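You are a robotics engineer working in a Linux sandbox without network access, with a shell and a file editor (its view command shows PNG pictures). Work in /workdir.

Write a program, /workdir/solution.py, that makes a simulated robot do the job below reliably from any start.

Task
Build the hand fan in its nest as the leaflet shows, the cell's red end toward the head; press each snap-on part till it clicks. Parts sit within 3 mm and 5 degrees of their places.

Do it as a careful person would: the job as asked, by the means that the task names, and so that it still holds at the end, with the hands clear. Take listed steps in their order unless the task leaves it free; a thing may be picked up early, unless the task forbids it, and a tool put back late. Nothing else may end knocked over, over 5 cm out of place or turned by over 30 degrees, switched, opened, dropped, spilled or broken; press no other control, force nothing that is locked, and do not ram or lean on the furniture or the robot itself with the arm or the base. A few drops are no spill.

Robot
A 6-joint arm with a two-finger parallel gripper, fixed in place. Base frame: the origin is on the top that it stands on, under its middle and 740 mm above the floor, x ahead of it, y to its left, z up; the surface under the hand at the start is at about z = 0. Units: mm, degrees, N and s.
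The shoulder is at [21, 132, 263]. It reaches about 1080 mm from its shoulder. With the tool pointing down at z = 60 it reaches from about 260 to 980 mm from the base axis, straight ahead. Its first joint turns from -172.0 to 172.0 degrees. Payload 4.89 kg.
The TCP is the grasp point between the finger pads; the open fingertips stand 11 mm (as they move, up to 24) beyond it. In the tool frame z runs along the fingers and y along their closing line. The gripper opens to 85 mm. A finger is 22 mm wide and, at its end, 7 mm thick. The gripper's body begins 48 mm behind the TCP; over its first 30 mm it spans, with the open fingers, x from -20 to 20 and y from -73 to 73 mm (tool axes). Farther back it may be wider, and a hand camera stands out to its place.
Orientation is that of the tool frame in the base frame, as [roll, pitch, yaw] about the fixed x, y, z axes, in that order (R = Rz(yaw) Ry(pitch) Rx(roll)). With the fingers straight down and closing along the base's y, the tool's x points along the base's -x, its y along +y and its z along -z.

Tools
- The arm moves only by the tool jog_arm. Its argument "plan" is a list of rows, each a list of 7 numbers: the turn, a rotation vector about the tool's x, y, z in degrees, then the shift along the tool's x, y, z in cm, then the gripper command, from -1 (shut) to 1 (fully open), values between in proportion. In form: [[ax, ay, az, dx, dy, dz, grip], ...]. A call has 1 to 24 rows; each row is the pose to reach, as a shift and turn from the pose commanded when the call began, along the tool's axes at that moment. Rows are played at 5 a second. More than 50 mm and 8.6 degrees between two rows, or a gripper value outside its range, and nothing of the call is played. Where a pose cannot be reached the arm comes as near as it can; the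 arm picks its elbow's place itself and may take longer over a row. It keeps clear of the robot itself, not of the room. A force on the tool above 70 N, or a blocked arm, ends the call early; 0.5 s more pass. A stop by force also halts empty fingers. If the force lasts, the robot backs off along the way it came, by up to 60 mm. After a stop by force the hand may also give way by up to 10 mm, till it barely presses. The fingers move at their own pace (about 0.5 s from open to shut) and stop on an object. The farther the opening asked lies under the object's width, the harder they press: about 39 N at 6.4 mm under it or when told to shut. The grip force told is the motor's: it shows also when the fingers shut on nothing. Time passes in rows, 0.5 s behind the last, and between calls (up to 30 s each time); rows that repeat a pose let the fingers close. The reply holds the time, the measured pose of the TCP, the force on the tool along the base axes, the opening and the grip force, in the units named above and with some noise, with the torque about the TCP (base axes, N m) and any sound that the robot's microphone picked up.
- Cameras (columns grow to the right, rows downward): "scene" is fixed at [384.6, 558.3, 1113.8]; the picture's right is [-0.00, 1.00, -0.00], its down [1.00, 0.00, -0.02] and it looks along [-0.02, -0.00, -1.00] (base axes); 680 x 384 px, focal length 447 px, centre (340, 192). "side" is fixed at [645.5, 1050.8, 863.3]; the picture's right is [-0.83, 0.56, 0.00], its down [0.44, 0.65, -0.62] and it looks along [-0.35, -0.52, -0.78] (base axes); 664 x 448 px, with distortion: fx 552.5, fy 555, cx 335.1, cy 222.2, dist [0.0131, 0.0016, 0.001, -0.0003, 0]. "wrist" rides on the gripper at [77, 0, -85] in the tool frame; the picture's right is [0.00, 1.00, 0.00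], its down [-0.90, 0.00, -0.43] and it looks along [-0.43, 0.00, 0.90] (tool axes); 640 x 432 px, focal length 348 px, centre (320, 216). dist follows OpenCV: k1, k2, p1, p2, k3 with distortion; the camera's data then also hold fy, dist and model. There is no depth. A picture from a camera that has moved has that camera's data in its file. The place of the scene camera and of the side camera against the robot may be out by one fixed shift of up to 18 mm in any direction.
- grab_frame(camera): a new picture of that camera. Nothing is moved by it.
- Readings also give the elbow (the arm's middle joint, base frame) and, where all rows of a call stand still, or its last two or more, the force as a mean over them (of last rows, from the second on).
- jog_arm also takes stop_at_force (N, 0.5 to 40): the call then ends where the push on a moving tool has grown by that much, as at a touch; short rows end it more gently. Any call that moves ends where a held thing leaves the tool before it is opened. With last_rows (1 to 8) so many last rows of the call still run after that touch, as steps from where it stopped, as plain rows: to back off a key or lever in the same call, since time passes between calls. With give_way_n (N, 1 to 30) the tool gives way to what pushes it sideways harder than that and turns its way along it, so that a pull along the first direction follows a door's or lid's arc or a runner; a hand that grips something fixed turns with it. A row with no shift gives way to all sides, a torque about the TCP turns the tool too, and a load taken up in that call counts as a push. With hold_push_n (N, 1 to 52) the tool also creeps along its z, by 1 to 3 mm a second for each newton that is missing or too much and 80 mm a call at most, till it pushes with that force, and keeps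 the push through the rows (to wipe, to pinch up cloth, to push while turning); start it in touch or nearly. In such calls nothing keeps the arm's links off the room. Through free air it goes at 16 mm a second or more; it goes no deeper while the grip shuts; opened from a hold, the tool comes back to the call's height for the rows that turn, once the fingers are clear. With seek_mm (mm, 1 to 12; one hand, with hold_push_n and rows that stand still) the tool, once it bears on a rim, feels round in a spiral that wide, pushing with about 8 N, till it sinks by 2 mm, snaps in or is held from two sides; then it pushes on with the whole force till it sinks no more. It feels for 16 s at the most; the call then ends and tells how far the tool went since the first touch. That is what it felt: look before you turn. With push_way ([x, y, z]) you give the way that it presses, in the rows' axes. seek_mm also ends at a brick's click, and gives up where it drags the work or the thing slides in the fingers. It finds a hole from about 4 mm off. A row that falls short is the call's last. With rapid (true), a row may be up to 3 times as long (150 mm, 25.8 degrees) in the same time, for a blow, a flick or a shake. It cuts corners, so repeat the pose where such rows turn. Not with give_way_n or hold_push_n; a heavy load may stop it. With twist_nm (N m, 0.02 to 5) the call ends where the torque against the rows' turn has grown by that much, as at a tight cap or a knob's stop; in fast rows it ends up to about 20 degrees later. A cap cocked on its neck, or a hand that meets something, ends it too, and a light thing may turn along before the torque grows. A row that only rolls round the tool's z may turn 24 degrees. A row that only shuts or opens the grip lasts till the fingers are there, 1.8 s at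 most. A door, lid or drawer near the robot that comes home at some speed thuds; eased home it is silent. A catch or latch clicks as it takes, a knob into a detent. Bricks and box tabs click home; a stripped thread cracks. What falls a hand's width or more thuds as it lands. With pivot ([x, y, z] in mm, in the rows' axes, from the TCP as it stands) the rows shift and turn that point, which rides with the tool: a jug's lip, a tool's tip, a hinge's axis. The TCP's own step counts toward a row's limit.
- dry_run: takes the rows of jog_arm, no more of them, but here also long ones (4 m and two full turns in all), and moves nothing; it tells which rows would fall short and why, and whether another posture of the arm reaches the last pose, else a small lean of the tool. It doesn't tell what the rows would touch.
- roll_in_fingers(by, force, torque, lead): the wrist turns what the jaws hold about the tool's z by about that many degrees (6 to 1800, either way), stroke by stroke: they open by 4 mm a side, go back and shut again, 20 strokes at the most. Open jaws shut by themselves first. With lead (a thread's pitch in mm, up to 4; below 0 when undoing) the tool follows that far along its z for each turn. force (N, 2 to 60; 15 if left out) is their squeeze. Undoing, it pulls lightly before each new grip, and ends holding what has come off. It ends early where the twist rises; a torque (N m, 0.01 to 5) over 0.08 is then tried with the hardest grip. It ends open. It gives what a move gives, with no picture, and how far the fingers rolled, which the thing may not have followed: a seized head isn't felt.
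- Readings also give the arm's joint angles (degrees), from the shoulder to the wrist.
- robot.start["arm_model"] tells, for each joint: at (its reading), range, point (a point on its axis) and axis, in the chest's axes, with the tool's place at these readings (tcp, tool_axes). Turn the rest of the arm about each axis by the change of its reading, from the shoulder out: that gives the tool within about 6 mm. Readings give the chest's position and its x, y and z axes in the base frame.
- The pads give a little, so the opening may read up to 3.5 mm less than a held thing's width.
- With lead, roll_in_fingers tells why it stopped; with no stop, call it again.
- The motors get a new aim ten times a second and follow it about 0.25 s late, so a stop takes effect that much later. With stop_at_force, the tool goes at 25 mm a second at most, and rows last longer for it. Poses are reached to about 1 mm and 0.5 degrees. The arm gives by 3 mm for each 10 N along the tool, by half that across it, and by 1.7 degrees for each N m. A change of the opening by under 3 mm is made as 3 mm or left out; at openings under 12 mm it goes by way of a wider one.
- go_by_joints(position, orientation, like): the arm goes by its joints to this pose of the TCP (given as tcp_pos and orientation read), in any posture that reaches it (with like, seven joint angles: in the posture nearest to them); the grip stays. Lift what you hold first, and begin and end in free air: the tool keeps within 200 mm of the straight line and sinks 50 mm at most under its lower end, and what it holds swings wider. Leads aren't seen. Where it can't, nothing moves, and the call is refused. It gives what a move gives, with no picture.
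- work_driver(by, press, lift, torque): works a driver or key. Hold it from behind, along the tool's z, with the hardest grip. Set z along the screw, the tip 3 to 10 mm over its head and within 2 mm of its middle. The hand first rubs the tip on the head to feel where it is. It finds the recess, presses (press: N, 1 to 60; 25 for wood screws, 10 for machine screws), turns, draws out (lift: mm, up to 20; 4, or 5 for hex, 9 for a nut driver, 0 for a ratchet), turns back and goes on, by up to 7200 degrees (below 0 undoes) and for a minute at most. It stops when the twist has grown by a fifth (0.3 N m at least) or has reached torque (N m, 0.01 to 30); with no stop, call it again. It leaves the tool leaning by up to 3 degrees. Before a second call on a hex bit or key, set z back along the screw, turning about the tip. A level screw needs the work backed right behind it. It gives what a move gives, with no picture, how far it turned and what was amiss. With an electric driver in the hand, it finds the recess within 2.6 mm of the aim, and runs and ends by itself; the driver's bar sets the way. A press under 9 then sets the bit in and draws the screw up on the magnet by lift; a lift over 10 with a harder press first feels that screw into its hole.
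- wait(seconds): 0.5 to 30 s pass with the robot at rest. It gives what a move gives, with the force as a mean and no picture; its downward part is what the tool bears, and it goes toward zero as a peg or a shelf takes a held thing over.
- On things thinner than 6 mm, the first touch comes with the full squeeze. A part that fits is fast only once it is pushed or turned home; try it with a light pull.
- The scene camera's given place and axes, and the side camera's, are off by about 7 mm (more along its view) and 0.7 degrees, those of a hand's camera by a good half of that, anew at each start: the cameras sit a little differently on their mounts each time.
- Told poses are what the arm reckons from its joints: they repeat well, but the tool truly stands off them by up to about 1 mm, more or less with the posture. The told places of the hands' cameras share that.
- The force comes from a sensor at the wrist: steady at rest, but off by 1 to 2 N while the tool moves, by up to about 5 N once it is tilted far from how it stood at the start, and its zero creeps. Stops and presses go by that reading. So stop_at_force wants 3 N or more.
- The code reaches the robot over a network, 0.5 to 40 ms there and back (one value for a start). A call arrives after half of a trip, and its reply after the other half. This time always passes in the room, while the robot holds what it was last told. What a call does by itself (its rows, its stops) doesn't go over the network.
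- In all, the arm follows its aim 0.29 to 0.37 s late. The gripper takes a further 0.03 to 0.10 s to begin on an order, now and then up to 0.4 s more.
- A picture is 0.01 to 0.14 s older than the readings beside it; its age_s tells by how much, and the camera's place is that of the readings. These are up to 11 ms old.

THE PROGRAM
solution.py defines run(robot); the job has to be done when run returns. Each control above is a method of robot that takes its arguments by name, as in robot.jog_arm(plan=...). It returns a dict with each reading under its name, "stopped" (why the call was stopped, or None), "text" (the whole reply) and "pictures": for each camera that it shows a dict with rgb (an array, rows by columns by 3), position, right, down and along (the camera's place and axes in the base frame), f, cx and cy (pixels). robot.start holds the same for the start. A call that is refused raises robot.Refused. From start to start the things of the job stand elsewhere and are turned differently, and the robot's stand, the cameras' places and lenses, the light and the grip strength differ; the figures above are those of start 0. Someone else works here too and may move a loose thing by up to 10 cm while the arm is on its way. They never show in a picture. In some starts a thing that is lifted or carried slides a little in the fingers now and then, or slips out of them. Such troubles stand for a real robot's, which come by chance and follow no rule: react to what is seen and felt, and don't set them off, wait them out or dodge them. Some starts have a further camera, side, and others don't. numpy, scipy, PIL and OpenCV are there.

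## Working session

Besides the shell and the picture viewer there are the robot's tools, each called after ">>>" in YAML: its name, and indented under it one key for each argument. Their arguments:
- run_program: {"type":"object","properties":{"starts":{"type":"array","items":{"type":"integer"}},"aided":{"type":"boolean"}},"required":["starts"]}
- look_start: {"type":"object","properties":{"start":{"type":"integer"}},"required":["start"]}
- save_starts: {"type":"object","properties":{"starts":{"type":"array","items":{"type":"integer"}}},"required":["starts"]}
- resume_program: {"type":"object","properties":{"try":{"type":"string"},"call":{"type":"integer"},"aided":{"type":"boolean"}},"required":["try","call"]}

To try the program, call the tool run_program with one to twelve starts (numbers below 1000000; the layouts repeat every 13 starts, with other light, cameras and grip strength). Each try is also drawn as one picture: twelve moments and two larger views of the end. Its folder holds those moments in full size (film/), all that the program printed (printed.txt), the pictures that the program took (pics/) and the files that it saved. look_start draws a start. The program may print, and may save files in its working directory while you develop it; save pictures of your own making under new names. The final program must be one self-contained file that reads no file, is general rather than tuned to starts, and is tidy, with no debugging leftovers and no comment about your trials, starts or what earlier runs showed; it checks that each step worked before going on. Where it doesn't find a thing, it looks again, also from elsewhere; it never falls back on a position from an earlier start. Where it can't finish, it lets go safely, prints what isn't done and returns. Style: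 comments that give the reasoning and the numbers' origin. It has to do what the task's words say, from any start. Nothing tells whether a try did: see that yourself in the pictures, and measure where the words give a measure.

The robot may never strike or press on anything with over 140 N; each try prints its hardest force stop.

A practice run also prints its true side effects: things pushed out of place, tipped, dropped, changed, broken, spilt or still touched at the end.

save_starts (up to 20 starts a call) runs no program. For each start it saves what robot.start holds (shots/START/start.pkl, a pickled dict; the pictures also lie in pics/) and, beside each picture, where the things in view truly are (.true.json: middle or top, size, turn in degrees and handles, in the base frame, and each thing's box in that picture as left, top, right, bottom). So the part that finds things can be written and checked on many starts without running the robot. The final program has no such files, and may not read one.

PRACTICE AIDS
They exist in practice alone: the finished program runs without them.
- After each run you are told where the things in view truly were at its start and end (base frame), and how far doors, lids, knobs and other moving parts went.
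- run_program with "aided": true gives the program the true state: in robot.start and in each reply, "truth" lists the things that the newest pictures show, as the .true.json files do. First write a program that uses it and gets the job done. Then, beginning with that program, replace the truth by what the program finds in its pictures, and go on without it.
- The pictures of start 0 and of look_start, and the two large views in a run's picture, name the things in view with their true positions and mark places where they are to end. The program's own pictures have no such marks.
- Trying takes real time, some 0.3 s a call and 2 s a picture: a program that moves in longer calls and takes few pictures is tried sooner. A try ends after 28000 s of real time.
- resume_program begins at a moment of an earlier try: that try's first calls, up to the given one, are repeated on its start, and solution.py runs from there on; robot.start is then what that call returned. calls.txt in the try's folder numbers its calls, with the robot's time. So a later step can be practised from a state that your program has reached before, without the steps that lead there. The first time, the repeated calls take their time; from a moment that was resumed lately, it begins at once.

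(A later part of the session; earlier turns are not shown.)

View /workdir/dev/m1.png

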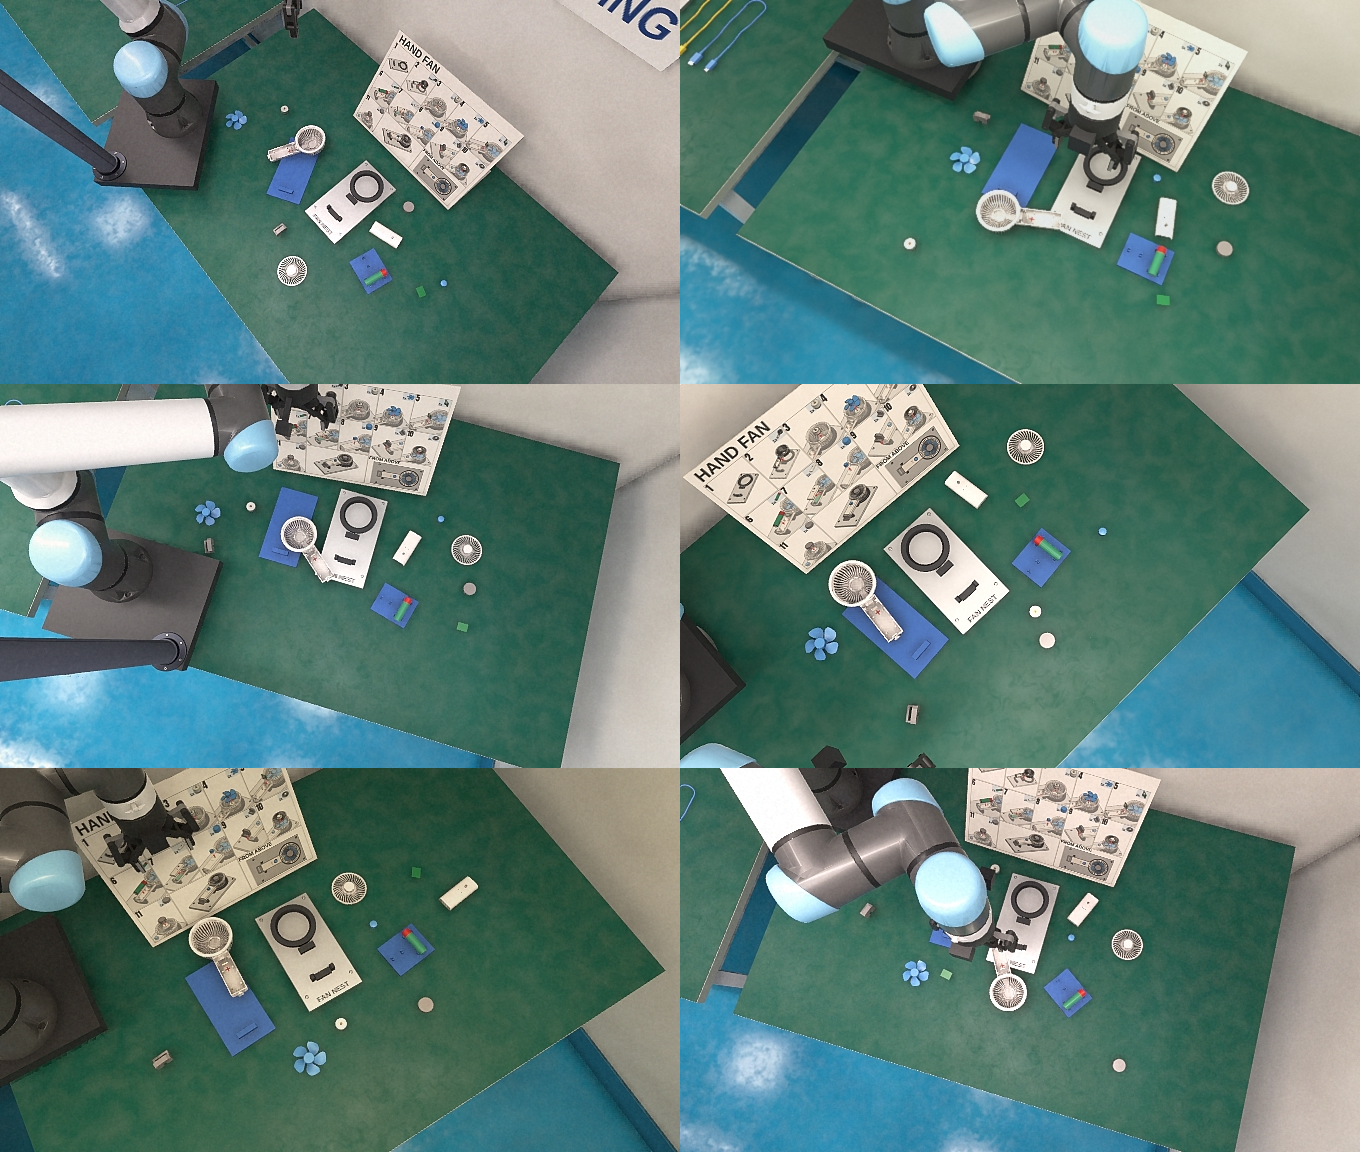

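View /workdir/dev/m2.png

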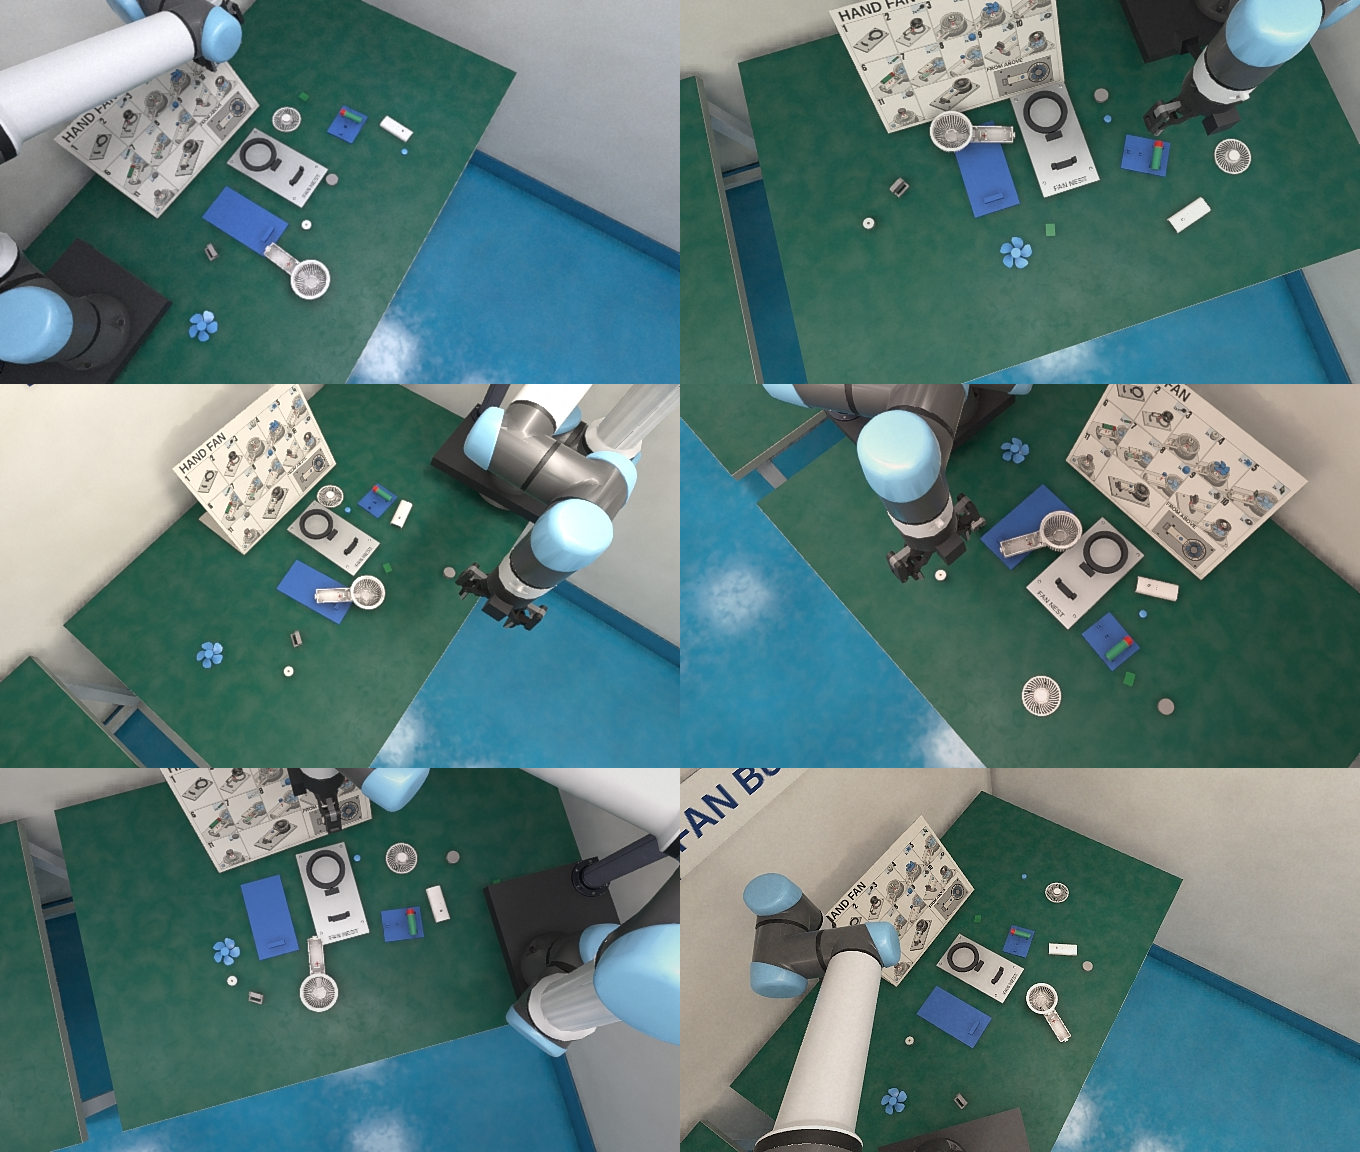

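```bash
cd /workdir && python3 -c "
import pickle,json,glob
for i in range(13):
    d=pickle.load(open(f'shots/{i}/start.pkl','rb'))
    print('=====',i,d['tcp_pos'],d['orientation'],d['joint angles'],d['chest position'],list(d['pictures']))
    for c,p in d['pictures'].items(): print('   ',c,p['position'],p['along'],p['f'],p.get('dist'),p['rgb'].shape)
    T={}
    for f in glob.glob(f'shots/{i}/pics/*.true.json'):
        for t in json.load(open(f))['things']: T[t['name']]=t
    for n in sorted(T):
        t=T[n];print('  ',n,t['centre'],t['size'],t['yaw'],t['tilt'],t['foot_top_z'],{k:v for k,v in t.items() if k not in ('name','centre','size','yaw','tilt','foot_top_z','box')})
"
```

```text
===== 0 [492.4, 267.8, 345.1] [-180.0, 0.0, 179.9] [16.4, 1.7, 0.0, 103.2, 104.9, 90.0, 16.5] [-1.2, -0.1, 262.8] ['scene', 'wrist', 'side']
    scene [ 384.6  558.3 1113.8] [-0.024  -0.0037 -0.9997] 446.9 None (384, 680, 3)
    wrist [416.3 267.9 430.1] [ 0.4299 -0.0013 -0.9029] 347.6 None (432, 640, 3)
    side [ 645.5 1050.8  863.3] [-0.3477 -0.5173 -0.782 ] 552.5 [ 0.0131  0.0016  0.001  -0.0003  0.    ] (448, 664, 3)
   battery cell [303.0, 720.0, 15.0] [18.0, 65.0, 18.0] 99.0 9 [5.0, 26.0] {}
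   circuit board [422.0, 613.0, 3.0] [26.0, 6.0, 20.0] 177.0 95 [-1.0, 7.0] {}
   fan motor [414.0, 485.0, 12.0] [24.0, 24.0, 24.0] 98.0 0 [0.0, 24.0] {}
   front guard [75.0, 749.0, 7.0] [80.0, 80.0, 13.0] 120.0 0 [0.0, 13.0] {}
   handle cover [197.0, 677.0, 10.0] [36.0, 88.0, 20.0] 91.0 0 [0.0, 20.0] {}
   hub cap [202.0, 764.0, 5.0] [32.0, 32.0, 11.0] 63.0 0 [0.0, 11.0] {}
   rear shell [216.0, 358.0, 24.0] [89.0, 184.0, 42.0] -29.0 6 [-7.0, 55.0] {}
   shell rest [248.0, 330.0, 8.0] [104.0, 202.0, 16.0] 90.0 0 [0.0, 17.0] {}
   small rotor [394.0, 196.0, 8.0] [68.0, 66.0, 16.0] 158.0 0 [0.0, 16.0] {}
   speed knob [216.0, 937.0, 5.0] [16.0, 16.0, 10.0] 101.0 0 [0.0, 10.0] {}
   tail loop [325.0, 50.0, 12.0] [34.0, 23.0, 24.0] 68.0 0 [0.0, 25.0] {}
===== 1 [418.8, 138.2, 340.8] [180.0, 0.0, 180.0] [0.7, -16.6, 0.0, 119.5, 102.8, 90.0, 0.7] [0.1, -0.1, 263.0] ['scene', 'wrist', 'side']
    scene [ 554.2 -558.7  998.6] [-0.0162  0.353  -0.9355] 359.8 None (384, 680, 3)
    wrist [341.3 138.2 426.1] [ 0.4294  0.0011 -0.9031] 347.6 None (432, 640, 3)
    side [ 90.6 415.5 687.8] [ 0.3989 -0.6435 -0.6533] 479.8 [ 0.0131  0.0016  0.001  -0.0003  0.    ] (448, 664, 3)
   battery cell [653.0, -418.0, 15.0] [18.0, 65.0, 18.0] -57.0 9 [5.0, 26.0] {}
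   circuit board [777.0, -448.0, 3.0] [26.0, 6.0, 20.0] 113.0 95 [-1.0, 7.0] {}
   fan motor [352.0, 98.0, 12.0] [24.0, 24.0, 24.0] -170.0 0 [0.0, 24.0] {}
   front guard [425.0, -411.0, 6.0] [80.0, 80.0, 13.0] 59.0 0 [0.0, 13.0] {}
   handle cover [681.0, -296.0, 10.0] [36.0, 88.0, 20.0] -121.0 0 [0.0, 20.0] {}
   hub cap [747.0, -210.0, 5.0] [32.0, 32.0, 11.0] -102.0 0 [0.0, 11.0] {}
   rear shell [405.0, -42.0, 23.0] [89.0, 184.0, 42.0] -69.0 7 [-10.0, 56.0] {}
   shell rest [404.0, -108.0, 8.0] [104.0, 202.0, 16.0] -15.0 0 [0.0, 17.0] {}
   small rotor [198.0, 54.0, 8.0] [68.0, 66.0, 16.0] 135.0 0 [0.0, 16.0] {}
   speed knob [839.0, -423.0, 5.0] [16.0, 16.0, 10.0] -144.0 0 [0.0, 10.0] {}
   tail loop [380.0, -298.0, 12.0] [34.0, 23.0, 24.0] -138.0 0 [0.0, 25.0] {}
===== 2 [285.2, 483.0, 331.0] [-179.8, 0.0, -179.9] [50.4, 5.5, 0.0, 101.2, 106.6, 90.1, 50.4] [0.2, -0.2, 263.1] ['scene', 'wrist', 'side']
    scene [ 694.8  571.1 1065.9] [-0.3684 -0.1847 -0.9112] 527.5 None (384, 680, 3)
    wrist [208.4 483.5 415.8] [ 4.310e-01 -5.000e-04 -9.023e-01] 347.6 None (432, 640, 3)
    side [ 425.1 -311.4  682.4] [-0.0258  0.7918 -0.6102] 537.2 [ 0.0131  0.0016  0.001  -0.0003  0.    ] (448, 664, 3)
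   battery cell [280.0, 683.0, 15.0] [18.0, 65.0, 18.0] 90.0 9 [5.0, 26.0] {}
   cell holder [280.0, 660.0, 7.0] [100.0, 80.0, 14.0] 90.0 0 [0.0, 14.0] {}
   circuit board [348.0, 723.0, 3.0] [26.0, 6.0, 20.0] -71.0 95 [-1.0, 7.0] {}
   fan motor [475.0, 202.0, 12.0] [24.0, 24.0, 24.0] 19.0 0 [0.0, 24.0] {}
   front guard [40.0, 772.0, 7.0] [80.0, 80.0, 13.0] -161.0 0 [0.0, 13.0] {}
   hand fan leaflet [-62.0, 453.0, 133.0] [420.0, 193.0, 265.0] 84.0 0 [0.0, 265.0] {}
   handle cover [176.0, 667.0, 10.0] [36.0, 88.0, 20.0] -77.0 0 [0.0, 20.0] {}
   hub cap [186.0, 802.0, 5.0] [32.0, 32.0, 11.0] 7.0 0 [0.0, 11.0] {}
   rear shell [318.0, 385.0, 23.0] [89.0, 184.0, 42.0] -162.0 3 [-2.0, 47.0] {}
   shell rest [199.0, 330.0, 8.0] [104.0, 202.0, 16.0] 90.0 0 [0.0, 17.0] {}
   small rotor [243.0, 206.0, 8.0] [68.0, 66.0, 16.0] 116.0 0 [0.0, 16.0] {}
   speed knob [93.0, 616.0, 5.0] [16.0, 16.0, 10.0] -37.0 0 [0.0, 10.0] {}
   tail loop [125.0, 187.0, 12.0] [34.0, 23.0, 24.0] -83.0 0 [0.0, 25.0] {}
===== 3 [456.9, -346.5, 294.7] [-179.9, 0.0, 180.0] [-55.8, 6.3, 0.0, 106.0, 112.3, 90.0, -55.9] [-0.1, 0.0, 262.9] ['scene', 'wrist', 'side']
    scene [  39.4 -559.  1065.5] [ 0.1653  0.0466 -0.9851] 415.2 None (384, 680, 3)
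    wrist [ 379.6 -346.   380.2] [ 4.294e-01 -4.000e-04 -9.031e-01] 347.6 None (432, 640, 3)
    side [  -20.3 -1112.    764. ] [ 0.2831  0.6351 -0.7187] 464.1 [ 0.0131  0.0016  0.001  -0.0003  0.    ] (448, 664, 3)
   battery cell [171.0, -677.0, 15.0] [18.0, 65.0, 18.0] -104.0 9 [5.0, 26.0] {}
   circuit board [172.0, -837.0, 3.0] [26.0, 6.0, 20.0] -90.0 95 [-1.0, 7.0] {}
   fan motor [323.0, -218.0, 12.0] [24.0, 24.0, 24.0] 59.0 0 [0.0, 24.0] {}
   front guard [372.0, -800.0, 6.0] [80.0, 80.0, 13.0] 98.0 0 [0.0, 13.0] {}
   hand fan leaflet [560.0, -440.0, 133.0] [420.0, 193.0, 265.0] -84.0 0 [0.0, 265.0] {}
   handle cover [332.0, -647.0, 10.0] [36.0, 88.0, 20.0] 74.0 0 [0.0, 20.0] {}
   hub cap [273.0, -831.0, 5.0] [32.0, 32.0, 11.0] -145.0 0 [0.0, 11.0] {}
   rear shell [249.0, -405.0, 26.0] [89.0, 184.0, 42.0] -40.0 2 [1.0, 51.0] {}
   shell rest [301.0, -330.0, 8.0] [104.0, 202.0, 16.0] -90.0 0 [0.0, 17.0] {}
   small rotor [274.0, -110.0, 8.0] [68.0, 66.0, 16.0] 131.0 0 [0.0, 16.0] {}
   speed knob [434.0, -714.0, 5.0] [16.0, 16.0, 10.0] -39.0 0 [0.0, 10.0] {}
   tail loop [190.0, -144.0, 12.0] [34.0, 23.0, 24.0] -155.0 0 [0.0, 25.0] {}
===== 4 [483.1, 284.7, 321.4] [-180.0, 0.1, -179.9] [18.6, 2.8, 0.0, 105.6, 108.5, 90.1, 18.6] [-1.1, -0.0, 263.1] ['scene', 'wrist', 'side']
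    scene [ 467.3  517.3 1053.7] [-0.1275  0.12   -0.9845] 517.2 None (384, 680, 3)
    wrist [405.9 285.2 406.5] [ 4.316e-01 -6.000e-04 -9.021e-01] 347.6 None (432, 640, 3)
    side [ 894.7 1045.  1177.8] [-0.4344 -0.3531 -0.8286] 597.2 [ 0.0131  0.0016  0.001  -0.0003  0.    ] (448, 664, 3)
   battery cell [344.0, 734.0, 15.0] [18.0, 65.0, 18.0] 97.0 9 [5.0, 26.0] {}
   circuit board [230.0, 768.0, 3.0] [26.0, 6.0, 20.0] 88.0 95 [-1.0, 7.0] {}
   fan motor [420.0, 623.0, 12.0] [24.0, 24.0, 24.0] -30.0 0 [0.0, 24.0] {}
   front guard [147.0, 858.0, 7.0] [80.0, 80.0, 13.0] 176.0 0 [0.0, 13.0] {}
   handle cover [131.0, 698.0, 10.0] [36.0, 88.0, 20.0] 98.0 0 [0.0, 20.0] {}
   hub cap [479.0, 600.0, 5.0] [32.0, 32.0, 11.0] 44.0 0 [0.0, 11.0] {}
   rear shell [178.0, 393.0, 24.0] [89.0, 184.0, 42.0] 85.0 5 [-5.0, 53.0] {}
   shell rest [245.0, 396.0, 8.0] [104.0, 202.0, 16.0] 96.0 0 [0.0, 17.0] {}
   small rotor [167.0, 267.0, 8.0] [68.0, 66.0, 16.0] 84.0 0 [0.0, 16.0] {}
   speed knob [396.0, 843.0, 5.0] [16.0, 16.0, 10.0] -32.0 0 [0.0, 10.0] {}
   tail loop [398.0, 308.0, 12.0] [34.0, 23.0, 24.0] -49.0 0 [0.0, 25.0] {}
===== 5 [-14.7, 388.0, 254.3] [180.0, 0.0, 180.0] [81.0, -10.1, 0.0, 128.2, 118.2, 90.0, 81.0] [-0.0, 0.1, 262.9] ['scene', 'wrist', 'side']
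    scene [540.3 401.3 998.2] [-0.2749  0.1698 -0.9463] 489.8 None (384, 680, 3)
    wrist [-92.  387.7 339.1] [ 4.298e-01  4.000e-04 -9.029e-01] 347.6 None (432, 640, 3)
    side [811.5   4.  597.4] [-0.5889  0.6089 -0.5314] 597.2 [ 0.0131  0.0016  0.001  -0.0003  0.    ] (448, 664, 3)
   battery cell [286.0, 760.0, 15.0] [18.0, 65.0, 18.0] 97.0 9 [5.0, 26.0] {}
   circuit board [143.0, 862.0, 3.0] [26.0, 6.0, 20.0] 144.0 95 [-1.0, 7.0] {}
   fan motor [361.0, 529.0, 12.0] [24.0, 24.0, 24.0] -139.0 0 [0.0, 24.0] {}
   front guard [97.0, 708.0, 7.0] [80.0, 80.0, 13.0] -23.0 0 [0.0, 13.0] {}
   hand fan leaflet [-98.0, 471.0, 133.0] [420.0, 193.0, 265.0] 92.0 0 [0.0, 265.0] {}
   handle cover [237.0, 916.0, 10.0] [36.0, 88.0, 20.0] 9.0 0 [0.0, 20.0] {}
   hub cap [416.0, 703.0, 5.0] [32.0, 32.0, 11.0] 179.0 0 [0.0, 11.0] {}
   rear shell [112.0, 382.0, 24.0] [89.0, 184.0, 42.0] 89.0 3 [-2.0, 50.0] {}
   shell rest [201.0, 351.0, 8.0] [104.0, 202.0, 16.0] 93.0 0 [0.0, 17.0] {}
   small rotor [386.0, 437.0, 8.0] [68.0, 66.0, 16.0] 120.0 0 [0.0, 16.0] {}
   speed knob [203.0, 707.0, 5.0] [16.0, 16.0, 10.0] -162.0 0 [0.0, 10.0] {}
   tail loop [238.0, 183.0, 12.0] [34.0, 23.0, 24.0] -83.0 0 [0.0, 25.0] {}
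===== 6 [362.0, 502.4, 326.3] [-180.0, -0.1, -180.0] [45.7, 12.8, 0.0, 93.3, 106.0, 89.9, 45.7] [0.1, -0.2, 263.0] ['scene', 'wrist', 'side']
    scene [ 484.6  629.4 1038.9] [-0.1483 -0.0445 -0.9879] 406.6 None (384, 680, 3)
    wrist [285.6 502.9 411.5] [ 4.291e-01 -8.000e-04 -9.033e-01] 347.6 None (432, 640, 3)
    side [727.2  21.9 800.3] [-0.356   0.5269 -0.7718] 556.9 [ 0.0131  0.0016  0.001  -0.0003  0.    ] (448, 664, 3)
   battery cell [389.0, 730.0, 15.0] [18.0, 65.0, 18.0] 55.0 9 [4.0, 26.0] {}
   cell holder [376.0, 711.0, 7.0] [100.0, 80.0, 14.0] 55.0 0 [0.0, 14.0] {}
   circuit board [418.0, 398.0, 3.0] [26.0, 6.0, 20.0] 79.0 95 [-1.0, 7.0] {}
   fan motor [113.0, 437.0, 12.0] [24.0, 24.0, 24.0] -13.0 0 [0.0, 24.0] {}
   front guard [211.0, 826.0, 6.0] [80.0, 80.0, 13.0] -21.0 0 [0.0, 13.0] {}
   handle cover [154.0, 691.0, 10.0] [36.0, 88.0, 20.0] 67.0 0 [0.0, 20.0] {}
   hub cap [514.0, 880.0, 5.0] [32.0, 32.0, 11.0] -56.0 0 [0.0, 11.0] {}
   rear shell [379.0, 543.0, 22.0] [89.0, 184.0, 42.0] -60.0 1 [-1.0, 45.0] {}
   shell rest [249.0, 380.0, 8.0] [104.0, 202.0, 16.0] 90.0 0 [0.0, 16.0] {}
   small rotor [437.0, 321.0, 8.0] [68.0, 66.0, 16.0] 3.0 0 [0.0, 16.0] {}
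   speed knob [235.0, 682.0, 5.0] [16.0, 16.0, 10.0] -47.0 0 [0.0, 10.0] {}
   tail loop [315.0, 144.0, 12.0] [34.0, 23.0, 24.0] -17.0 0 [0.0, 24.0] {}
===== 7 [-27.5, 633.9, 277.0] [-180.0, 0.0, 180.0] [85.8, 21.9, 0.0, 88.7, 110.7, 90.0, 85.7] [-0.0, -0.1, 263.0] ['scene', 'wrist', 'side']
    scene [ 519.1  226.2 1015. ] [-0.1915  0.3093 -0.9315] 407.9 None (384, 680, 3)
    wrist [-104.7  633.8  361.8] [ 0.43    0.0017 -0.9028] 347.6 None (432, 640, 3)
    side [622.3 993.7 822. ] [-0.3241 -0.5136 -0.7945] 502.0 [ 0.0131  0.0016  0.001  -0.0003  0.    ] (448, 664, 3)
   battery cell [223.0, 790.0, 15.0] [18.0, 65.0, 18.0] 93.0 9 [5.0, 26.0] {}
   cell holder [224.0, 767.0, 7.0] [100.0, 80.0, 14.0] 93.0 0 [0.0, 14.0] {}
   circuit board [67.0, 780.0, 3.0] [26.0, 6.0, 20.0] -6.0 95 [-1.0, 7.0] {}
   fan motor [292.0, 452.0, 12.0] [24.0, 24.0, 24.0] -39.0 0 [0.0, 24.0] {}
   front guard [67.0, 689.0, 7.0] [80.0, 80.0, 13.0] 68.0 0 [0.0, 13.0] {}
   hand fan leaflet [-134.0, 481.0, 133.0] [420.0, 193.0, 265.0] 87.0 0 [0.0, 265.0] {}
   handle cover [351.0, 826.0, 10.0] [36.0, 88.0, 20.0] -95.0 0 [0.0, 20.0] {}
   hub cap [279.0, 596.0, 5.0] [32.0, 32.0, 11.0] -54.0 0 [0.0, 11.0] {}
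   rear shell [333.0, 343.0, 20.0] [89.0, 184.0, 42.0] -95.0 2 [-5.0, 45.0] {}
   shell rest [149.0, 380.0, 8.0] [104.0, 202.0, 16.0] 90.0 0 [0.0, 17.0] {}
   small rotor [220.0, 119.0, 8.0] [68.0, 66.0, 16.0] -60.0 0 [0.0, 16.0] {}
   speed knob [405.0, 773.0, 5.0] [16.0, 16.0, 10.0] 122.0 0 [0.0, 10.0] {}
   tail loop [128.0, 267.0, 12.0] [34.0, 23.0, 24.0] -25.0 0 [0.0, 25.0] {}
===== 8 [362.9, -302.7, 341.9] [-180.0, 0.0, 180.0] [-63.2, -9.9, 0.0, 114.3, 104.5, 90.0, -63.2] [-0.2, 0.2, 262.9] ['scene', 'wrist', 'side']
    scene [ 550.  -616.6 1047.1] [-0.1933  0.0609 -0.9793] 486.2 None (384, 680, 3)
    wrist [ 286.1 -303.3  427.1] [ 4.313e-01  4.000e-04 -9.022e-01] 347.6 None (432, 640, 3)
    side [  846.5 -1247.   1026.5] [-0.3864  0.572  -0.7236] 597.2 [ 0.0131  0.0016  0.001  -0.0003  0.    ] (448, 664, 3)
   battery cell [344.0, -248.0, 15.0] [18.0, 65.0, 18.0] 60.0 9 [5.0, 26.0] {}
   cell holder [333.0, -267.0, 7.0] [100.0, 80.0, 14.0] 60.0 0 [0.0, 14.0] {}
   circuit board [426.0, -524.0, 3.0] [26.0, 6.0, 20.0] 165.0 95 [-1.0, 7.0] {}
   fan motor [292.0, -893.0, 12.0] [24.0, 24.0, 24.0] -67.0 0 [0.0, 24.0] {}
   front guard [395.0, -84.0, 6.0] [80.0, 80.0, 13.0] 171.0 0 [0.0, 13.0] {}
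   handle cover [488.0, -227.0, 10.0] [36.0, 88.0, 20.0] -165.0 0 [0.0, 20.0] {}
   hub cap [168.0, -314.0, 5.0] [32.0, 32.0, 11.0] 129.0 0 [0.0, 11.0] {}
   rear shell [172.0, -620.0, 23.0] [89.0, 184.0, 42.0] 163.0 7 [-9.0, 56.0] {}
   small rotor [452.0, -609.0, 8.0] [68.0, 66.0, 16.0] -73.0 0 [0.0, 16.0] {}
   speed knob [227.0, -319.0, 5.0] [16.0, 16.0, 10.0] -8.0 0 [0.0, 10.0] {}
   tail loop [236.0, -809.0, 12.0] [34.0, 23.0, 24.0] 121.0 0 [0.0, 25.0] {}
===== 9 [573.0, 109.2, 308.0] [-180.0, 0.0, -180.0] [-2.9, 5.5, 0.0, 104.8, 110.3, 90.0, -2.9] [-1.4, 0.3, 263.1] ['scene', 'wrist', 'side']
    scene [919.6  18.4 970.2] [-0.3044 -0.2344 -0.9232] 372.6 None (384, 680, 3)
    wrist [495.6 108.8 393.1] [ 0.4301  0.0021 -0.9028] 347.6 None (432, 640, 3)
    side [1372.4  518.1  838. ] [-0.5876 -0.5964 -0.5469] 597.2 [ 0.0131  0.0016  0.001  -0.0003  0.    ] (448, 664, 3)
   battery cell [291.0, -286.0, 15.0] [18.0, 65.0, 18.0] 177.0 9 [5.0, 26.0] {}
   circuit board [483.0, -133.0, 3.0] [26.0, 6.0, 20.0] -119.0 95 [-1.0, 7.0] {}
   fan motor [873.0, -167.0, 12.0] [24.0, 24.0, 24.0] -1.0 0 [0.0, 24.0] {}
   front guard [389.0, -413.0, 7.0] [80.0, 80.0, 13.0] 175.0 0 [0.0, 13.0] {}
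   handle cover [311.0, -201.0, 10.0] [36.0, 88.0, 20.0] -78.0 0 [0.0, 20.0] {}
   hub cap [390.0, 14.0, 5.0] [32.0, 32.0, 11.0] 21.0 0 [0.0, 11.0] {}
   rear shell [621.0, -167.0, 27.0] [89.0, 184.0, 42.0] 42.0 7 [-6.0, 60.0] {}
   small rotor [964.0, -357.0, 8.0] [68.0, 66.0, 16.0] -58.0 0 [0.0, 16.0] {}
   speed knob [398.0, -339.0, 5.0] [16.0, 16.0, 10.0] -147.0 0 [0.0, 10.0] {}
   tail loop [799.0, -206.0, 12.0] [34.0, 23.0, 24.0] 56.0 0 [0.0, 25.0] {}
===== 10 [420.1, -283.3, 341.4] [-179.9, 0.0, -180.0] [-55.2, -5.4, 0.0, 110.7, 105.4, 90.1, -55.1] [0.0, 0.1, 263.0] ['scene', 'wrist', 'side']
    scene [ 673.9 -381.8 1026.5] [-0.2123  0.2029 -0.9559] 480.7 None (384, 680, 3)
    wrist [ 342.9 -283.1  426.2] [ 0.4317 -0.0019 -0.902 ] 347.6 None (432, 640, 3)
    side [ -59.4 -446.2  778.6] [ 0.606   0.2886 -0.7412] 597.2 [ 0.0131  0.0016  0.001  -0.0003  0.    ] (448, 664, 3)
   battery cell [718.0, -108.0, 15.0] [18.0, 65.0, 18.0] -6.0 9 [5.0, 26.0] {}
   circuit board [776.0, -136.0, 3.0] [26.0, 6.0, 20.0] 116.0 95 [-1.0, 7.0] {}
   fan motor [336.0, -273.0, 12.0] [24.0, 24.0, 24.0] 51.0 0 [0.0, 24.0] {}
   front guard [674.0, -292.0, 6.0] [80.0, 80.0, 13.0] -83.0 0 [0.0, 13.0] {}
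   handle cover [686.0, 54.0, 10.0] [36.0, 88.0, 20.0] 123.0 0 [0.0, 20.0] {}
   hub cap [866.0, -123.0, 5.0] [32.0, 32.0, 11.0] -49.0 0 [0.0, 11.0] {}
   rear shell [429.0, -58.0, 28.0] [89.0, 184.0, 42.0] -26.0 4 [3.0, 53.0] {}
   shell rest [380.0, -49.0, 8.0] [104.0, 202.0, 16.0] 0.0 0 [0.0, 17.0] {}
   small rotor [215.0, 66.0, 8.0] [68.0, 66.0, 16.0] 111.0 0 [0.0, 16.0] {}
   speed knob [703.0, -12.0, 5.0] [16.0, 16.0, 10.0] 36.0 0 [0.0, 10.0] {}
   tail loop [296.0, -131.0, 12.0] [34.0, 23.0, 24.0] -95.0 0 [0.0, 25.0] {}
===== 11 [482.5, -403.3, 317.4] [180.0, 0.0, -180.0] [-56.9, 13.0, 0.0, 94.4, 107.5, 90.0, -56.8] [-1.5, 0.2, 263.2] ['scene', 'wrist', 'side']
    scene [ 544.1  -58.5 1024.8] [-0.0239 -0.0889 -0.9958] 415.3 None (384, 680, 3)
    wrist [ 405.2 -403.1  402.6] [ 0.43   -0.0026 -0.9029] 347.6 None (432, 640, 3)
    side [1006.1  518.4 1006. ] [-0.4188 -0.5682 -0.7083] 597.2 [ 0.0131  0.0016  0.001  -0.0003  0.    ] (448, 664, 3)
   battery cell [325.0, -191.0, 15.0] [18.0, 65.0, 18.0] 172.0 9 [5.0, 26.0] {}
   cell holder [347.0, -194.0, 7.0] [100.0, 80.0, 14.0] 172.0 0 [0.0, 14.0] {}
   fan motor [797.0, -166.0, 12.0] [24.0, 24.0, 24.0] 121.0 0 [0.0, 24.0] {}
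   front guard [301.0, -361.0, 7.0] [80.0, 80.0, 13.0] -124.0 0 [0.0, 13.0] {}
   hand fan leaflet [565.0, -561.0, 133.0] [420.0, 193.0, 265.0] -175.0 0 [0.0, 265.0] {}
   handle cover [245.0, -220.0, 10.0] [36.0, 88.0, 20.0] 1.0 0 [0.0, 20.0] {}
   hub cap [173.0, -328.0, 5.0] [32.0, 32.0, 11.0] 143.0 0 [0.0, 11.0] {}
   rear shell [586.0, -128.0, 22.0] [89.0, 184.0, 42.0] -10.0 1 [0.0, 44.0] {}
   shell rest [669.0, -300.0, 8.0] [104.0, 202.0, 16.0] -180.0 0 [0.0, 17.0] {}
   small rotor [797.0, -242.0, 8.0] [68.0, 66.0, 16.0] 7.0 0 [0.0, 16.0] {}
   speed knob [412.0, -390.0, 5.0] [16.0, 16.0, 10.0] 144.0 0 [0.0, 10.0] {}
   tail loop [752.0, -110.0, 12.0] [34.0, 23.0, 24.0] 149.0 0 [0.0, 25.0] {}
===== 12 [551.6, 94.1, 286.1] [180.0, -0.1, -180.0] [-4.7, 3.3, 0.0, 110.6, 113.9, 90.0, -4.7] [0.0, -0.1, 263.1] ['scene', 'wrist', 'side']
    scene [ 122.3 -205.6 1047.5] [ 0.3807 -0.1028 -0.919 ] 361.7 None (384, 680, 3)
    wrist [475.   95.  371.4] [ 0.4296  0.0013 -0.9031] 347.6 None (432, 640, 3)
    side [ 653.4 -877.9  867. ] [-0.1368  0.6213 -0.7715] 472.3 [ 0.0131  0.0016  0.001  -0.0003  0.    ] (448, 664, 3)
   battery cell [657.0, -352.0, 15.0] [18.0, 65.0, 18.0] -32.0 9 [5.0, 26.0] {}
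   circuit board [753.0, -229.0, 3.0] [26.0, 6.0, 20.0] 160.0 95 [-1.0, 7.0] {}
   fan motor [405.0, 45.0, 12.0] [24.0, 24.0, 24.0] 123.0 0 [0.0, 24.0] {}
   front guard [787.0, -516.0, 6.0] [80.0, 80.0, 13.0] -164.0 0 [0.0, 13.0] {}
   hand fan leaflet [796.0, -23.0, 133.0] [420.0, 193.0, 265.0] -47.0 0 [0.0, 265.0] {}
   handle cover [573.0, -470.0, 10.0] [36.0, 88.0, 20.0] -18.0 0 [0.0, 20.0] {}
   hub cap [497.0, -528.0, 5.0] [32.0, 32.0, 11.0] -147.0 0 [0.0, 11.0] {}
   rear shell [378.0, -368.0, 18.0] [89.0, 184.0, 42.0] -74.0 5 [-11.0, 47.0] {}
   shell rest [446.0, -91.0, 8.0] [104.0, 202.0, 16.0] -45.0 0 [0.0, 17.0] {}
   small rotor [254.0, 110.0, 8.0] [68.0, 66.0, 16.0] 128.0 0 [0.0, 16.0] {}
   speed knob [878.0, -423.0, 5.0] [16.0, 16.0, 10.0] -33.0 0 [0.0, 10.0] {}
   tail loop [207.0, -65.0, 12.0] [34.0, 23.0, 24.0] -151.0 0 [0.0, 25.0] {}
```

```bash
cd /workdir && cat > dev/lib0.py <<'EOF'
import numpy as np, cv2, pickle, json
from scipy.spatial.transform import Rotation as Rot

def rpy(o): return Rot.from_euler('xyz', o, degrees=True).as_matrix()
def down(yaw):
    """tool down; tool x along heading yaw"""
    return rpy([180, 0, yaw])
CAM_T = np.array([77., 0, -85])
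CAM_R = np.array([[0, 1, 0], [-0.903, 0, -0.43], [-0.43, 0, 0.903]]).T  # columns right, down, along

class Arm:
    def __init__(s, robot):
        s.r = robot; s.last = robot.start
        s.p = np.array(s.last['tcp_pos'], float); s.R = rpy(s.last['orientation'])
        s.g = 1.0; s.n = 0
    def sync(s):
        s.p = np.array(s.last['tcp_pos'], float); s.R = rpy(s.last['orientation'])
    def rows(s, poses, **kw):
        plan = []
        for p, R, g in poses:
            rv = Rot.from_matrix(s.R.T @ R).as_rotvec(degrees=True)
            d = s.R.T @ (np.asarray(p) - s.p) / 10
            plan.append([*map(float, rv), *map(float, d), float(g)])
        s.last = s.r.jog_arm(plan=plan, **kw)
        if s.last['stopped']:
            print('STOPPED', s.last['stopped']); s.sync()
        else:
            s.p, s.R = np.array(poses[-1][0], float), poses[-1][1]
        s.g = poses[-1][2]
        return s.last
    def move(s, p, R=None, g=None, step=45, astep=8, hold=0, **kw):
        p = np.array(p, float); R = s.R if R is None else R; g = s.g if g is None else g
        rv = Rot.from_matrix(s.R.T @ R).as_rotvec()
        n = int(max(1, np.ceil(np.linalg.norm(p - s.p) / step), np.ceil(np.degrees(np.linalg.norm(rv)) / astep)))
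        P = [(s.p + (p - s.p) * k / n, s.R @ Rot.from_rotvec(rv * k / n).as_matrix(), g) for k in range(1, n + 1)]
        P += [P[-1]] * hold
        for i in range(0, len(P), 24):
            r = s.rows(P[i:i + 24], **kw)
            if r['stopped']: break
        return r
    def cam_to(s, pos, along, dn, **kw):
        along = np.array(along, float); along /= np.linalg.norm(along)
        dn = np.array(dn, float); dn -= along * (dn @ along); dn /= np.linalg.norm(dn)
        C = np.array([np.cross(dn, along), dn, along]).T
        R = Rot.from_matrix(C @ np.linalg.inv(CAM_R)).as_matrix()
        return s.move(np.array(pos) - R @ CAM_T, R, **kw)
    def shot(s, name, cam='wrist'):
        r = s.r.grab_frame(camera=cam)
        pickle.dump(r, open(f'{name}.pkl', 'wb'))
        return r
    def say(s, tag=''):
        l = s.last
        print(tag, 't', l['time'], 'cmd', s.p.round(1), 'pos', l['tcp_pos'], l['orientation'], 'F', l['wrist_force'], 'gap', l['finger_gap'], l['grip_force'], 'J', l['joint angles'])
EOF
cat > dev/e1.py <<'EOF'
def run(robot):
    a = Arm(robot)
    r = a.move([300, 450, 330])
    print(r.keys(), r['text'], list(r['pictures']))
    a.move([300, 450, 330], down(90)); a.say()
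    a.move([300, 450, 330], down(0)); a.say()
    c = np.array([-62., 453, 133]); yaw = np.radians(84)
    u = np.array([np.cos(yaw), np.sin(yaw), 0]); n = np.array([np.sin(yaw), -np.cos(yaw), 0])
    t = np.radians(35)
    N = n * np.cos(t) + np.array([0, 0, np.sin(t)]); up = -n * np.sin(t) + np.array([0, 0, np.cos(t)])
    a.cam_to(c + N * 380, -N, up, hold=2); a.say(); r = a.shot('L_all'); print(r.keys(), r['text'])
    k = 0
    for v in (40, -40, -110):
        for w in (-110, 0, 110):
            a.cam_to(c + N * 190 + u * w + up * v, -N, up, hold=2); a.say(); a.shot(f'L_{k}'); k += 1
EOF
cat dev/lib0.py dev/e1.py > solution.py
```

```text
(no output)
```

>>> run_program:
  starts: [2]
  aided: true

```text
start 2: the program ran to its end; ended at 22 s after 23 calls; force stops 0; side effects: none; picture: runs/002_start2/film.png
truly, at the start (base frame, mm): rear shell middle [318.0, 385.0, 23.0], turned -162.0 degrees; circuit board middle [348.0, 723.0, 3.0], turned -71.0 degrees; fan motor middle [475.0, 202.0, 12.0], turned 19.0 degrees; small rotor middle [243.0, 206.0, 8.0], turned 116.0 degrees; battery cell middle [280.0, 683.0, 15.0], turned 90.0 degrees; handle cover middle [176.0, 667.0, 10.0], turned -77.0 degrees; speed knob middle [93.0, 616.0, 5.0], turned -37.0 degrees; tail loop middle [125.0, 187.0, 12.0], turned -83.0 degrees; front guard middle [40.0, 772.0, 7.0], turned -161.0 degrees; hub cap middle [186.0, 802.0, 5.0], turned 7.0 degrees; shell rest middle [199.0, 330.0, 8.0], turned 90.0 degrees; cell holder middle [280.0, 660.0, 7.0], turned 90.0 degrees; hand fan leaflet middle [-62.0, 453.0, 133.0], turned 84.0 degrees
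truly, at the end (base frame, mm): rear shell middle [318.0, 385.0, 23.0], turned -162.0 degrees; circuit board middle [348.0, 723.0, 3.0], turned -71.0 degrees; fan motor middle [475.0, 202.0, 12.0], turned 19.0 degrees; small rotor middle [243.0, 206.0, 8.0], turned 116.0 degrees; battery cell middle [280.0, 683.0, 15.0], turned 90.0 degrees; handle cover middle [176.0, 667.0, 10.0], turned -77.0 degrees; speed knob middle [93.0, 616.0, 5.0], turned -37.0 degrees; tail loop middle [125.0, 187.0, 12.0], turned -83.0 degrees; front guard middle [40.0, 772.0, 7.0], turned -161.0 degrees; hub cap middle [186.0, 802.0, 5.0], turned 7.0 degrees; shell rest middle [199.0, 330.0, 8.0], turned 90.0 degrees; hand fan leaflet middle [-62.0, 453.0, 133.0], turned 84.0 degrees; cell holder middle [280.0, 660.0, 7.0], turned 90.0 degrees
oint angles', 'elbow', "joints allow a turn about the tool's z of", 'chest position', 'chest axes', 'truth', 'pictures']) time: 0.8
tcp_pos: [300.0, 449.5, 330.0]
orientation: [180.0, -0.1, -179.9]
wrist_force: [-0.4, -0.7, 0.1]
ft_torque: [0.08, -0.07, 0.01]
finger_gap: 85.1
grip_force: 0.1
joint angles: [46.6, 2.3, 0.0, 104.8, 107.1, 89.9, 46.5]
elbow: [67.0, 17.1, 687.9]
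joints allow a turn about the tool's z of: [120.0, -220.0]
chest position: [0.2, -0.2, 263.1]
chest axes: [[1.0, 0.0, 0.0], [0.0, 1.0, 0.0], [0.0, 0.0, 1.0]] []
 t 3.8 cmd [300. 450. 330.] pos [300.0, 449.7, 329.9] [-180.0, 0.1, 90.0] F [-0.4, -0.1, -0.5] gap 85.1 0.0 J [46.7, 2.4, 0.0, 104.7, 107.0, 90.1, 136.8]
 t 5.6 cmd [300. 450. 330.] pos [301.4, 448.9, 329.8] [-179.6, -0.1, 51.1] F [-0.6, -0.1, 0.1] gap 85.1 0.1 J [46.3, 2.3, 0.0, 105.0, 107.3, 89.6, 175.2]
 t 6.8 cmd [139.3 431.8 315. ] pos [253.7, 369.9, 321.5] [-178.6, 16.3, 48.5] F [0.5, 0.1, -0.2] gap 85.1 0.0 J [43.6, -1.3, 0.0, 107.0, 89.4, 90.0, 175.3]
dict_keys(['stopped', 'text', 'taken', 'truth', 'pictures']) taken
 t 8.8 cmd [-49.8 341.1 238.8] pos [229.8, 181.8, 204.5] [-178.6, 16.4, 48.6] F [0.8, -0.3, -0.3] gap 85.1 0.1 J [21.2, -20.2, 0.0, 140.7, 105.2, 96.2, 153.7]
 t 10.4 cmd [-38.3 450.5 238.8] pos [147.8, 254.7, 206.7] [-178.6, 16.4, 48.5] F [1.2, -0.8, -0.4] gap 85.1 0.0 J [41.7, -17.6, 0.0, 138.5, 104.4, 90.6, 173.5]
 t 11.2 cmd [-26.8 559.9 238.8] pos [138.2, 262.6, 206.7] [-178.7, 16.4, 48.5] F [0.5, -0.6, -0.8] gap 85.1 0.0 J [44.1, -17.0, 0.0, 138.0, 104.6, 89.9, 175.7]
 t 13.4 cmd [ -4.2 336.3 173.2] pos [341.6, 162.6, 147.8] [-178.3, 16.4, 49.1] F [0.5, -0.2, -0.1] gap 85.1 0.0 J [12.4, 0.2, 0.0, 136.2, 122.0, 98.4, 144.6]
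 t 15.0 cmd [  7.3 445.7 173.2] pos [258.4, 235.4, 151.2] [-178.4, 16.4, 49.1] F [0.7, -0.2, -0.4] gap 85.1 0.1 J [27.8, -3.0, 0.0, 137.9, 119.0, 94.4, 159.6]
 t 16.8 cmd [ 18.8 555.1 173.2] pos [177.9, 307.6, 153.8] [-178.1, 16.4, 49.3] F [0.5, -0.7, -0.7] gap 85.1 0.0 J [44.5, -1.1, 0.0, 135.3, 117.7, 89.4, 175.4]
 t 18.9 cmd [ 35.7 332.1 115.9] pos [375.1, 202.2, 101.3] [-178.5, 16.7, 48.7] F [0.3, -0.1, -0.5] gap 85.1 0.1 J [16.8, 13.1, 0.0, 131.1, 129.1, 97.4, 149.3]
 t 20.6 cmd [ 47.2 441.5 115.9] pos [292.4, 275.4, 104.3] [-178.4, 16.5, 48.8] F [0.8, -0.6, 0.2] gap 85.1 0.0 J [30.6, 10.8, 0.0, 132.9, 127.5, 93.6, 162.5]
 t 22.0 cmd [ 58.7 550.9 115.9] pos [215.8, 343.0, 107.0] [-178.3, 16.4, 49.4] F [0.1, -1.3, -0.7] gap 85.1 0.1 J [44.5, 11.8, 0.0, 130.9, 126.2, 89.7, 175.3]
```

```bash
cd /workdir && ls runs/002_start2 runs/002_start2/pics; head -30 runs/002_start2/calls.txt; sed -i 's/down(90))/down(270))/' dev/e1.py && cat dev/lib0.py dev/e1.py > solution.py
```

```text
runs/002_start2:
L_0.pkl
L_1.pkl
L_2.pkl
L_3.pkl
L_4.pkl
L_5.pkl
L_6.pkl
L_7.pkl
L_8.pkl
L_all.pkl
calls.txt
film
film.png
pics
printed.txt
solution.py

runs/002_start2/pics:
000_scene.json
000_scene.png
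000_side.json
000_side.png
000_wrist.json
000_wrist.png
006_wrist.json
006_wrist.png
008_wrist.json
008_wrist.png
010_wrist.json
010_wrist.png
013_wrist.json
013_wrist.png
015_wrist.json
015_wrist.png
017_wrist.json
017_wrist.png
020_wrist.json
020_wrist.png
022_wrist.json
022_wrist.png
024_wrist.json
024_wrist.png
027_wrist.json
027_wrist.png
1 0.8 s jog_arm
2 3.8 s jog_arm
3 5.6 s jog_arm
4 6.8 s jog_arm
5 6.8 s grab_frame
6 8.8 s jog_arm
7 8.8 s grab_frame
8 10.4 s jog_arm
9 10.4 s grab_frame
10 11.2 s jog_arm
11 11.2 s grab_frame
12 13.4 s jog_arm
13 13.4 s grab_frame
14 15.0 s jog_arm
15 15.0 s grab_frame
16 16.8 s jog_arm
17 16.8 s grab_frame
18 18.9 s jog_arm
19 19.0 s grab_frame
20 20.6 s jog_arm
21 20.6 s grab_frame
22 22.0 s jog_arm
23 22.0 s grab_frame
```

>>> run_program:
  starts: [2]
  aided: true

```text
start 2: the program ran to its end; ended at 24 s after 23 calls; force stops 0; side effects: none; picture: runs/003_start2/film.png
truly, at the start (base frame, mm): rear shell middle [318.0, 385.0, 23.0], turned -162.0 degrees; circuit board middle [348.0, 723.0, 3.0], turned -71.0 degrees; fan motor middle [475.0, 202.0, 12.0], turned 19.0 degrees; small rotor middle [243.0, 206.0, 8.0], turned 116.0 degrees; battery cell middle [280.0, 683.0, 15.0], turned 90.0 degrees; handle cover middle [176.0, 667.0, 10.0], turned -77.0 degrees; speed knob middle [93.0, 616.0, 5.0], turned -37.0 degrees; tail loop middle [125.0, 187.0, 12.0], turned -83.0 degrees; front guard middle [40.0, 772.0, 7.0], turned -161.0 degrees; hub cap middle [186.0, 802.0, 5.0], turned 7.0 degrees; shell rest middle [199.0, 330.0, 8.0], turned 90.0 degrees; cell holder middle [280.0, 660.0, 7.0], turned 90.0 degrees; hand fan leaflet middle [-62.0, 453.0, 133.0], turned 84.0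 degrees
truly, at the end (base frame, mm): rear shell middle [318.0, 385.0, 23.0], turned -162.0 degrees; circuit board middle [348.0, 723.0, 3.0], turned -71.0 degrees; fan motor middle [475.0, 202.0, 12.0], turned 19.0 degrees; small rotor middle [243.0, 206.0, 8.0], turned 116.0 degrees; battery cell middle [280.0, 683.0, 15.0], turned 90.0 degrees; handle cover middle [176.0, 667.0, 10.0], turned -77.0 degrees; speed knob middle [93.0, 616.0, 5.0], turned -37.0 degrees; tail loop middle [125.0, 187.0, 12.0], turned -83.0 degrees; front guard middle [40.0, 772.0, 7.0], turned -161.0 degrees; hub cap middle [186.0, 802.0, 5.0], turned 7.0 degrees; hand fan leaflet middle [-62.0, 453.0, 133.0], turned 84.0 degrees; cell holder middle [280.0, 660.0, 7.0], turned 90.0 degrees; shell rest middle [199.0, 330.0, 8.0], turned 90.0 degrees
'joint angles', 'elbow', "joints allow a turn about the tool's z of", 'chest position', 'chest axes', 'truth', 'pictures']) time: 0.8
tcp_pos: [300.2, 449.8, 330.1]
orientation: [180.0, -0.1, -179.9]
wrist_force: [-0.1, -0.1, 0.2]
ft_torque: [0.01, -0.01, 0.01]
finger_gap: 85.1
grip_force: 0.1
joint angles: [46.6, 2.3, 0.0, 104.8, 107.1, 89.9, 46.5]
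elbow: [67.0, 17.1, 687.9]
joints allow a turn about the tool's z of: [120.0, -220.0]
chest position: [0.2, -0.2, 263.1]
chest axes: [[1.0, 0.0, 0.0], [0.0, 1.0, 0.0], [0.0, 0.0, 1.0]] []
 t 3.8 cmd [300. 450. 330.] pos [300.0, 449.9, 329.9] [-179.8, 0.1, -90.0] F [-0.4, 0.0, -0.4] gap 85.1 0.0 J [46.7, 2.2, 0.0, 105.0, 107.5, 90.1, -43.2]
 t 6.8 cmd [300. 450. 330.] pos [300.3, 450.3, 329.9] [-179.8, 0.2, 0.1] F [-0.8, 0.2, 0.1] gap 85.1 0.0 J [46.6, 2.4, 0.0, 104.8, 107.2, 89.8, -133.5]
 t 8.6 cmd [139.3 431.8 315. ] pos [139.8, 431.8, 314.6] [-179.8, 29.4, -6.0] F [2.1, -1.4, -0.5] gap 85.1 0.0 J [47.9, -2.9, 0.0, 112.4, 91.2, 66.5, -129.9]
dict_keys(['stopped', 'text', 'taken', 'truth', 'pictures']) taken
 t 10.0 cmd [-49.8 341.1 238.8] pos [-5.7, 362.6, 256.1] [-179.8, 29.3, -6.0] F [2.5, -1.9, -0.4] gap 85.1 0.0 J [59.2, -16.1, 0.0, 133.7, 104.5, 63.5, -117.8]
 t 11.6 cmd [-38.3 450.5 238.8] pos [6.4, 472.3, 256.6] [-179.9, 29.3, -6.0] F [1.9, -2.0, -0.3] gap 85.1 0.1 J [65.2, 1.3, 0.0, 119.8, 111.1, 62.3, -111.2]
 t 13.2 cmd [-26.8 559.9 238.8] pos [18.5, 581.5, 256.8] [-179.8, 29.3, -6.0] F [2.0, -1.9, -0.2] gap 85.1 0.0 J [68.8, 15.8, 0.0, 103.2, 110.8, 61.7, -107.2]
 t 15.4 cmd [ -4.2 336.3 173.2] pos [40.7, 357.9, 191.3] [-179.8, 29.4, -6.0] F [1.9, -1.8, -0.4] gap 85.1 0.0 J [52.1, -8.5, 0.0, 138.7, 113.8, 65.3, -125.5]
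 t 17.0 cmd [  7.3 445.7 173.2] pos [52.1, 467.3, 190.8] [-179.9, 29.4, -6.0] F [2.0, -1.8, -0.8] gap 85.1 0.0 J [59.7, 7.7, 0.0, 123.8, 118.7, 63.4, -117.3]
 t 18.6 cmd [ 18.8 555.1 173.2] pos [63.9, 576.9, 191.8] [-179.8, 29.4, -6.0] F [1.8, -2.3, -0.8] gap 85.1 0.0 J [64.4, 20.9, 0.0, 106.6, 117.0, 62.4, -112.2]
 t 20.8 cmd [ 35.7 332.1 115.9] pos [80.2, 353.8, 133.5] [-179.8, 29.4, -6.0] F [1.7, -1.4, -0.1] gap 85.1 0.0 J [46.5, 1.3, 0.0, 141.3, 123.8, 67.0, -131.3]
 t 22.4 cmd [ 47.2 441.5 115.9] pos [92.3, 463.1, 133.8] [-179.8, 29.4, -6.0] F [1.6, -2.4, -0.5] gap 85.1 0.1 J [55.1, 15.0, 0.0, 125.6, 125.6, 64.5, -122.2]
 t 24.0 cmd [ 58.7 550.9 115.9] pos [103.4, 572.4, 134.5] [-179.8, 29.4, -6.0] F [2.1, -2.1, -0.4] gap 85.1 0.0 J [60.6, 26.6, 0.0, 108.1, 122.3, 63.2, -116.3]
```

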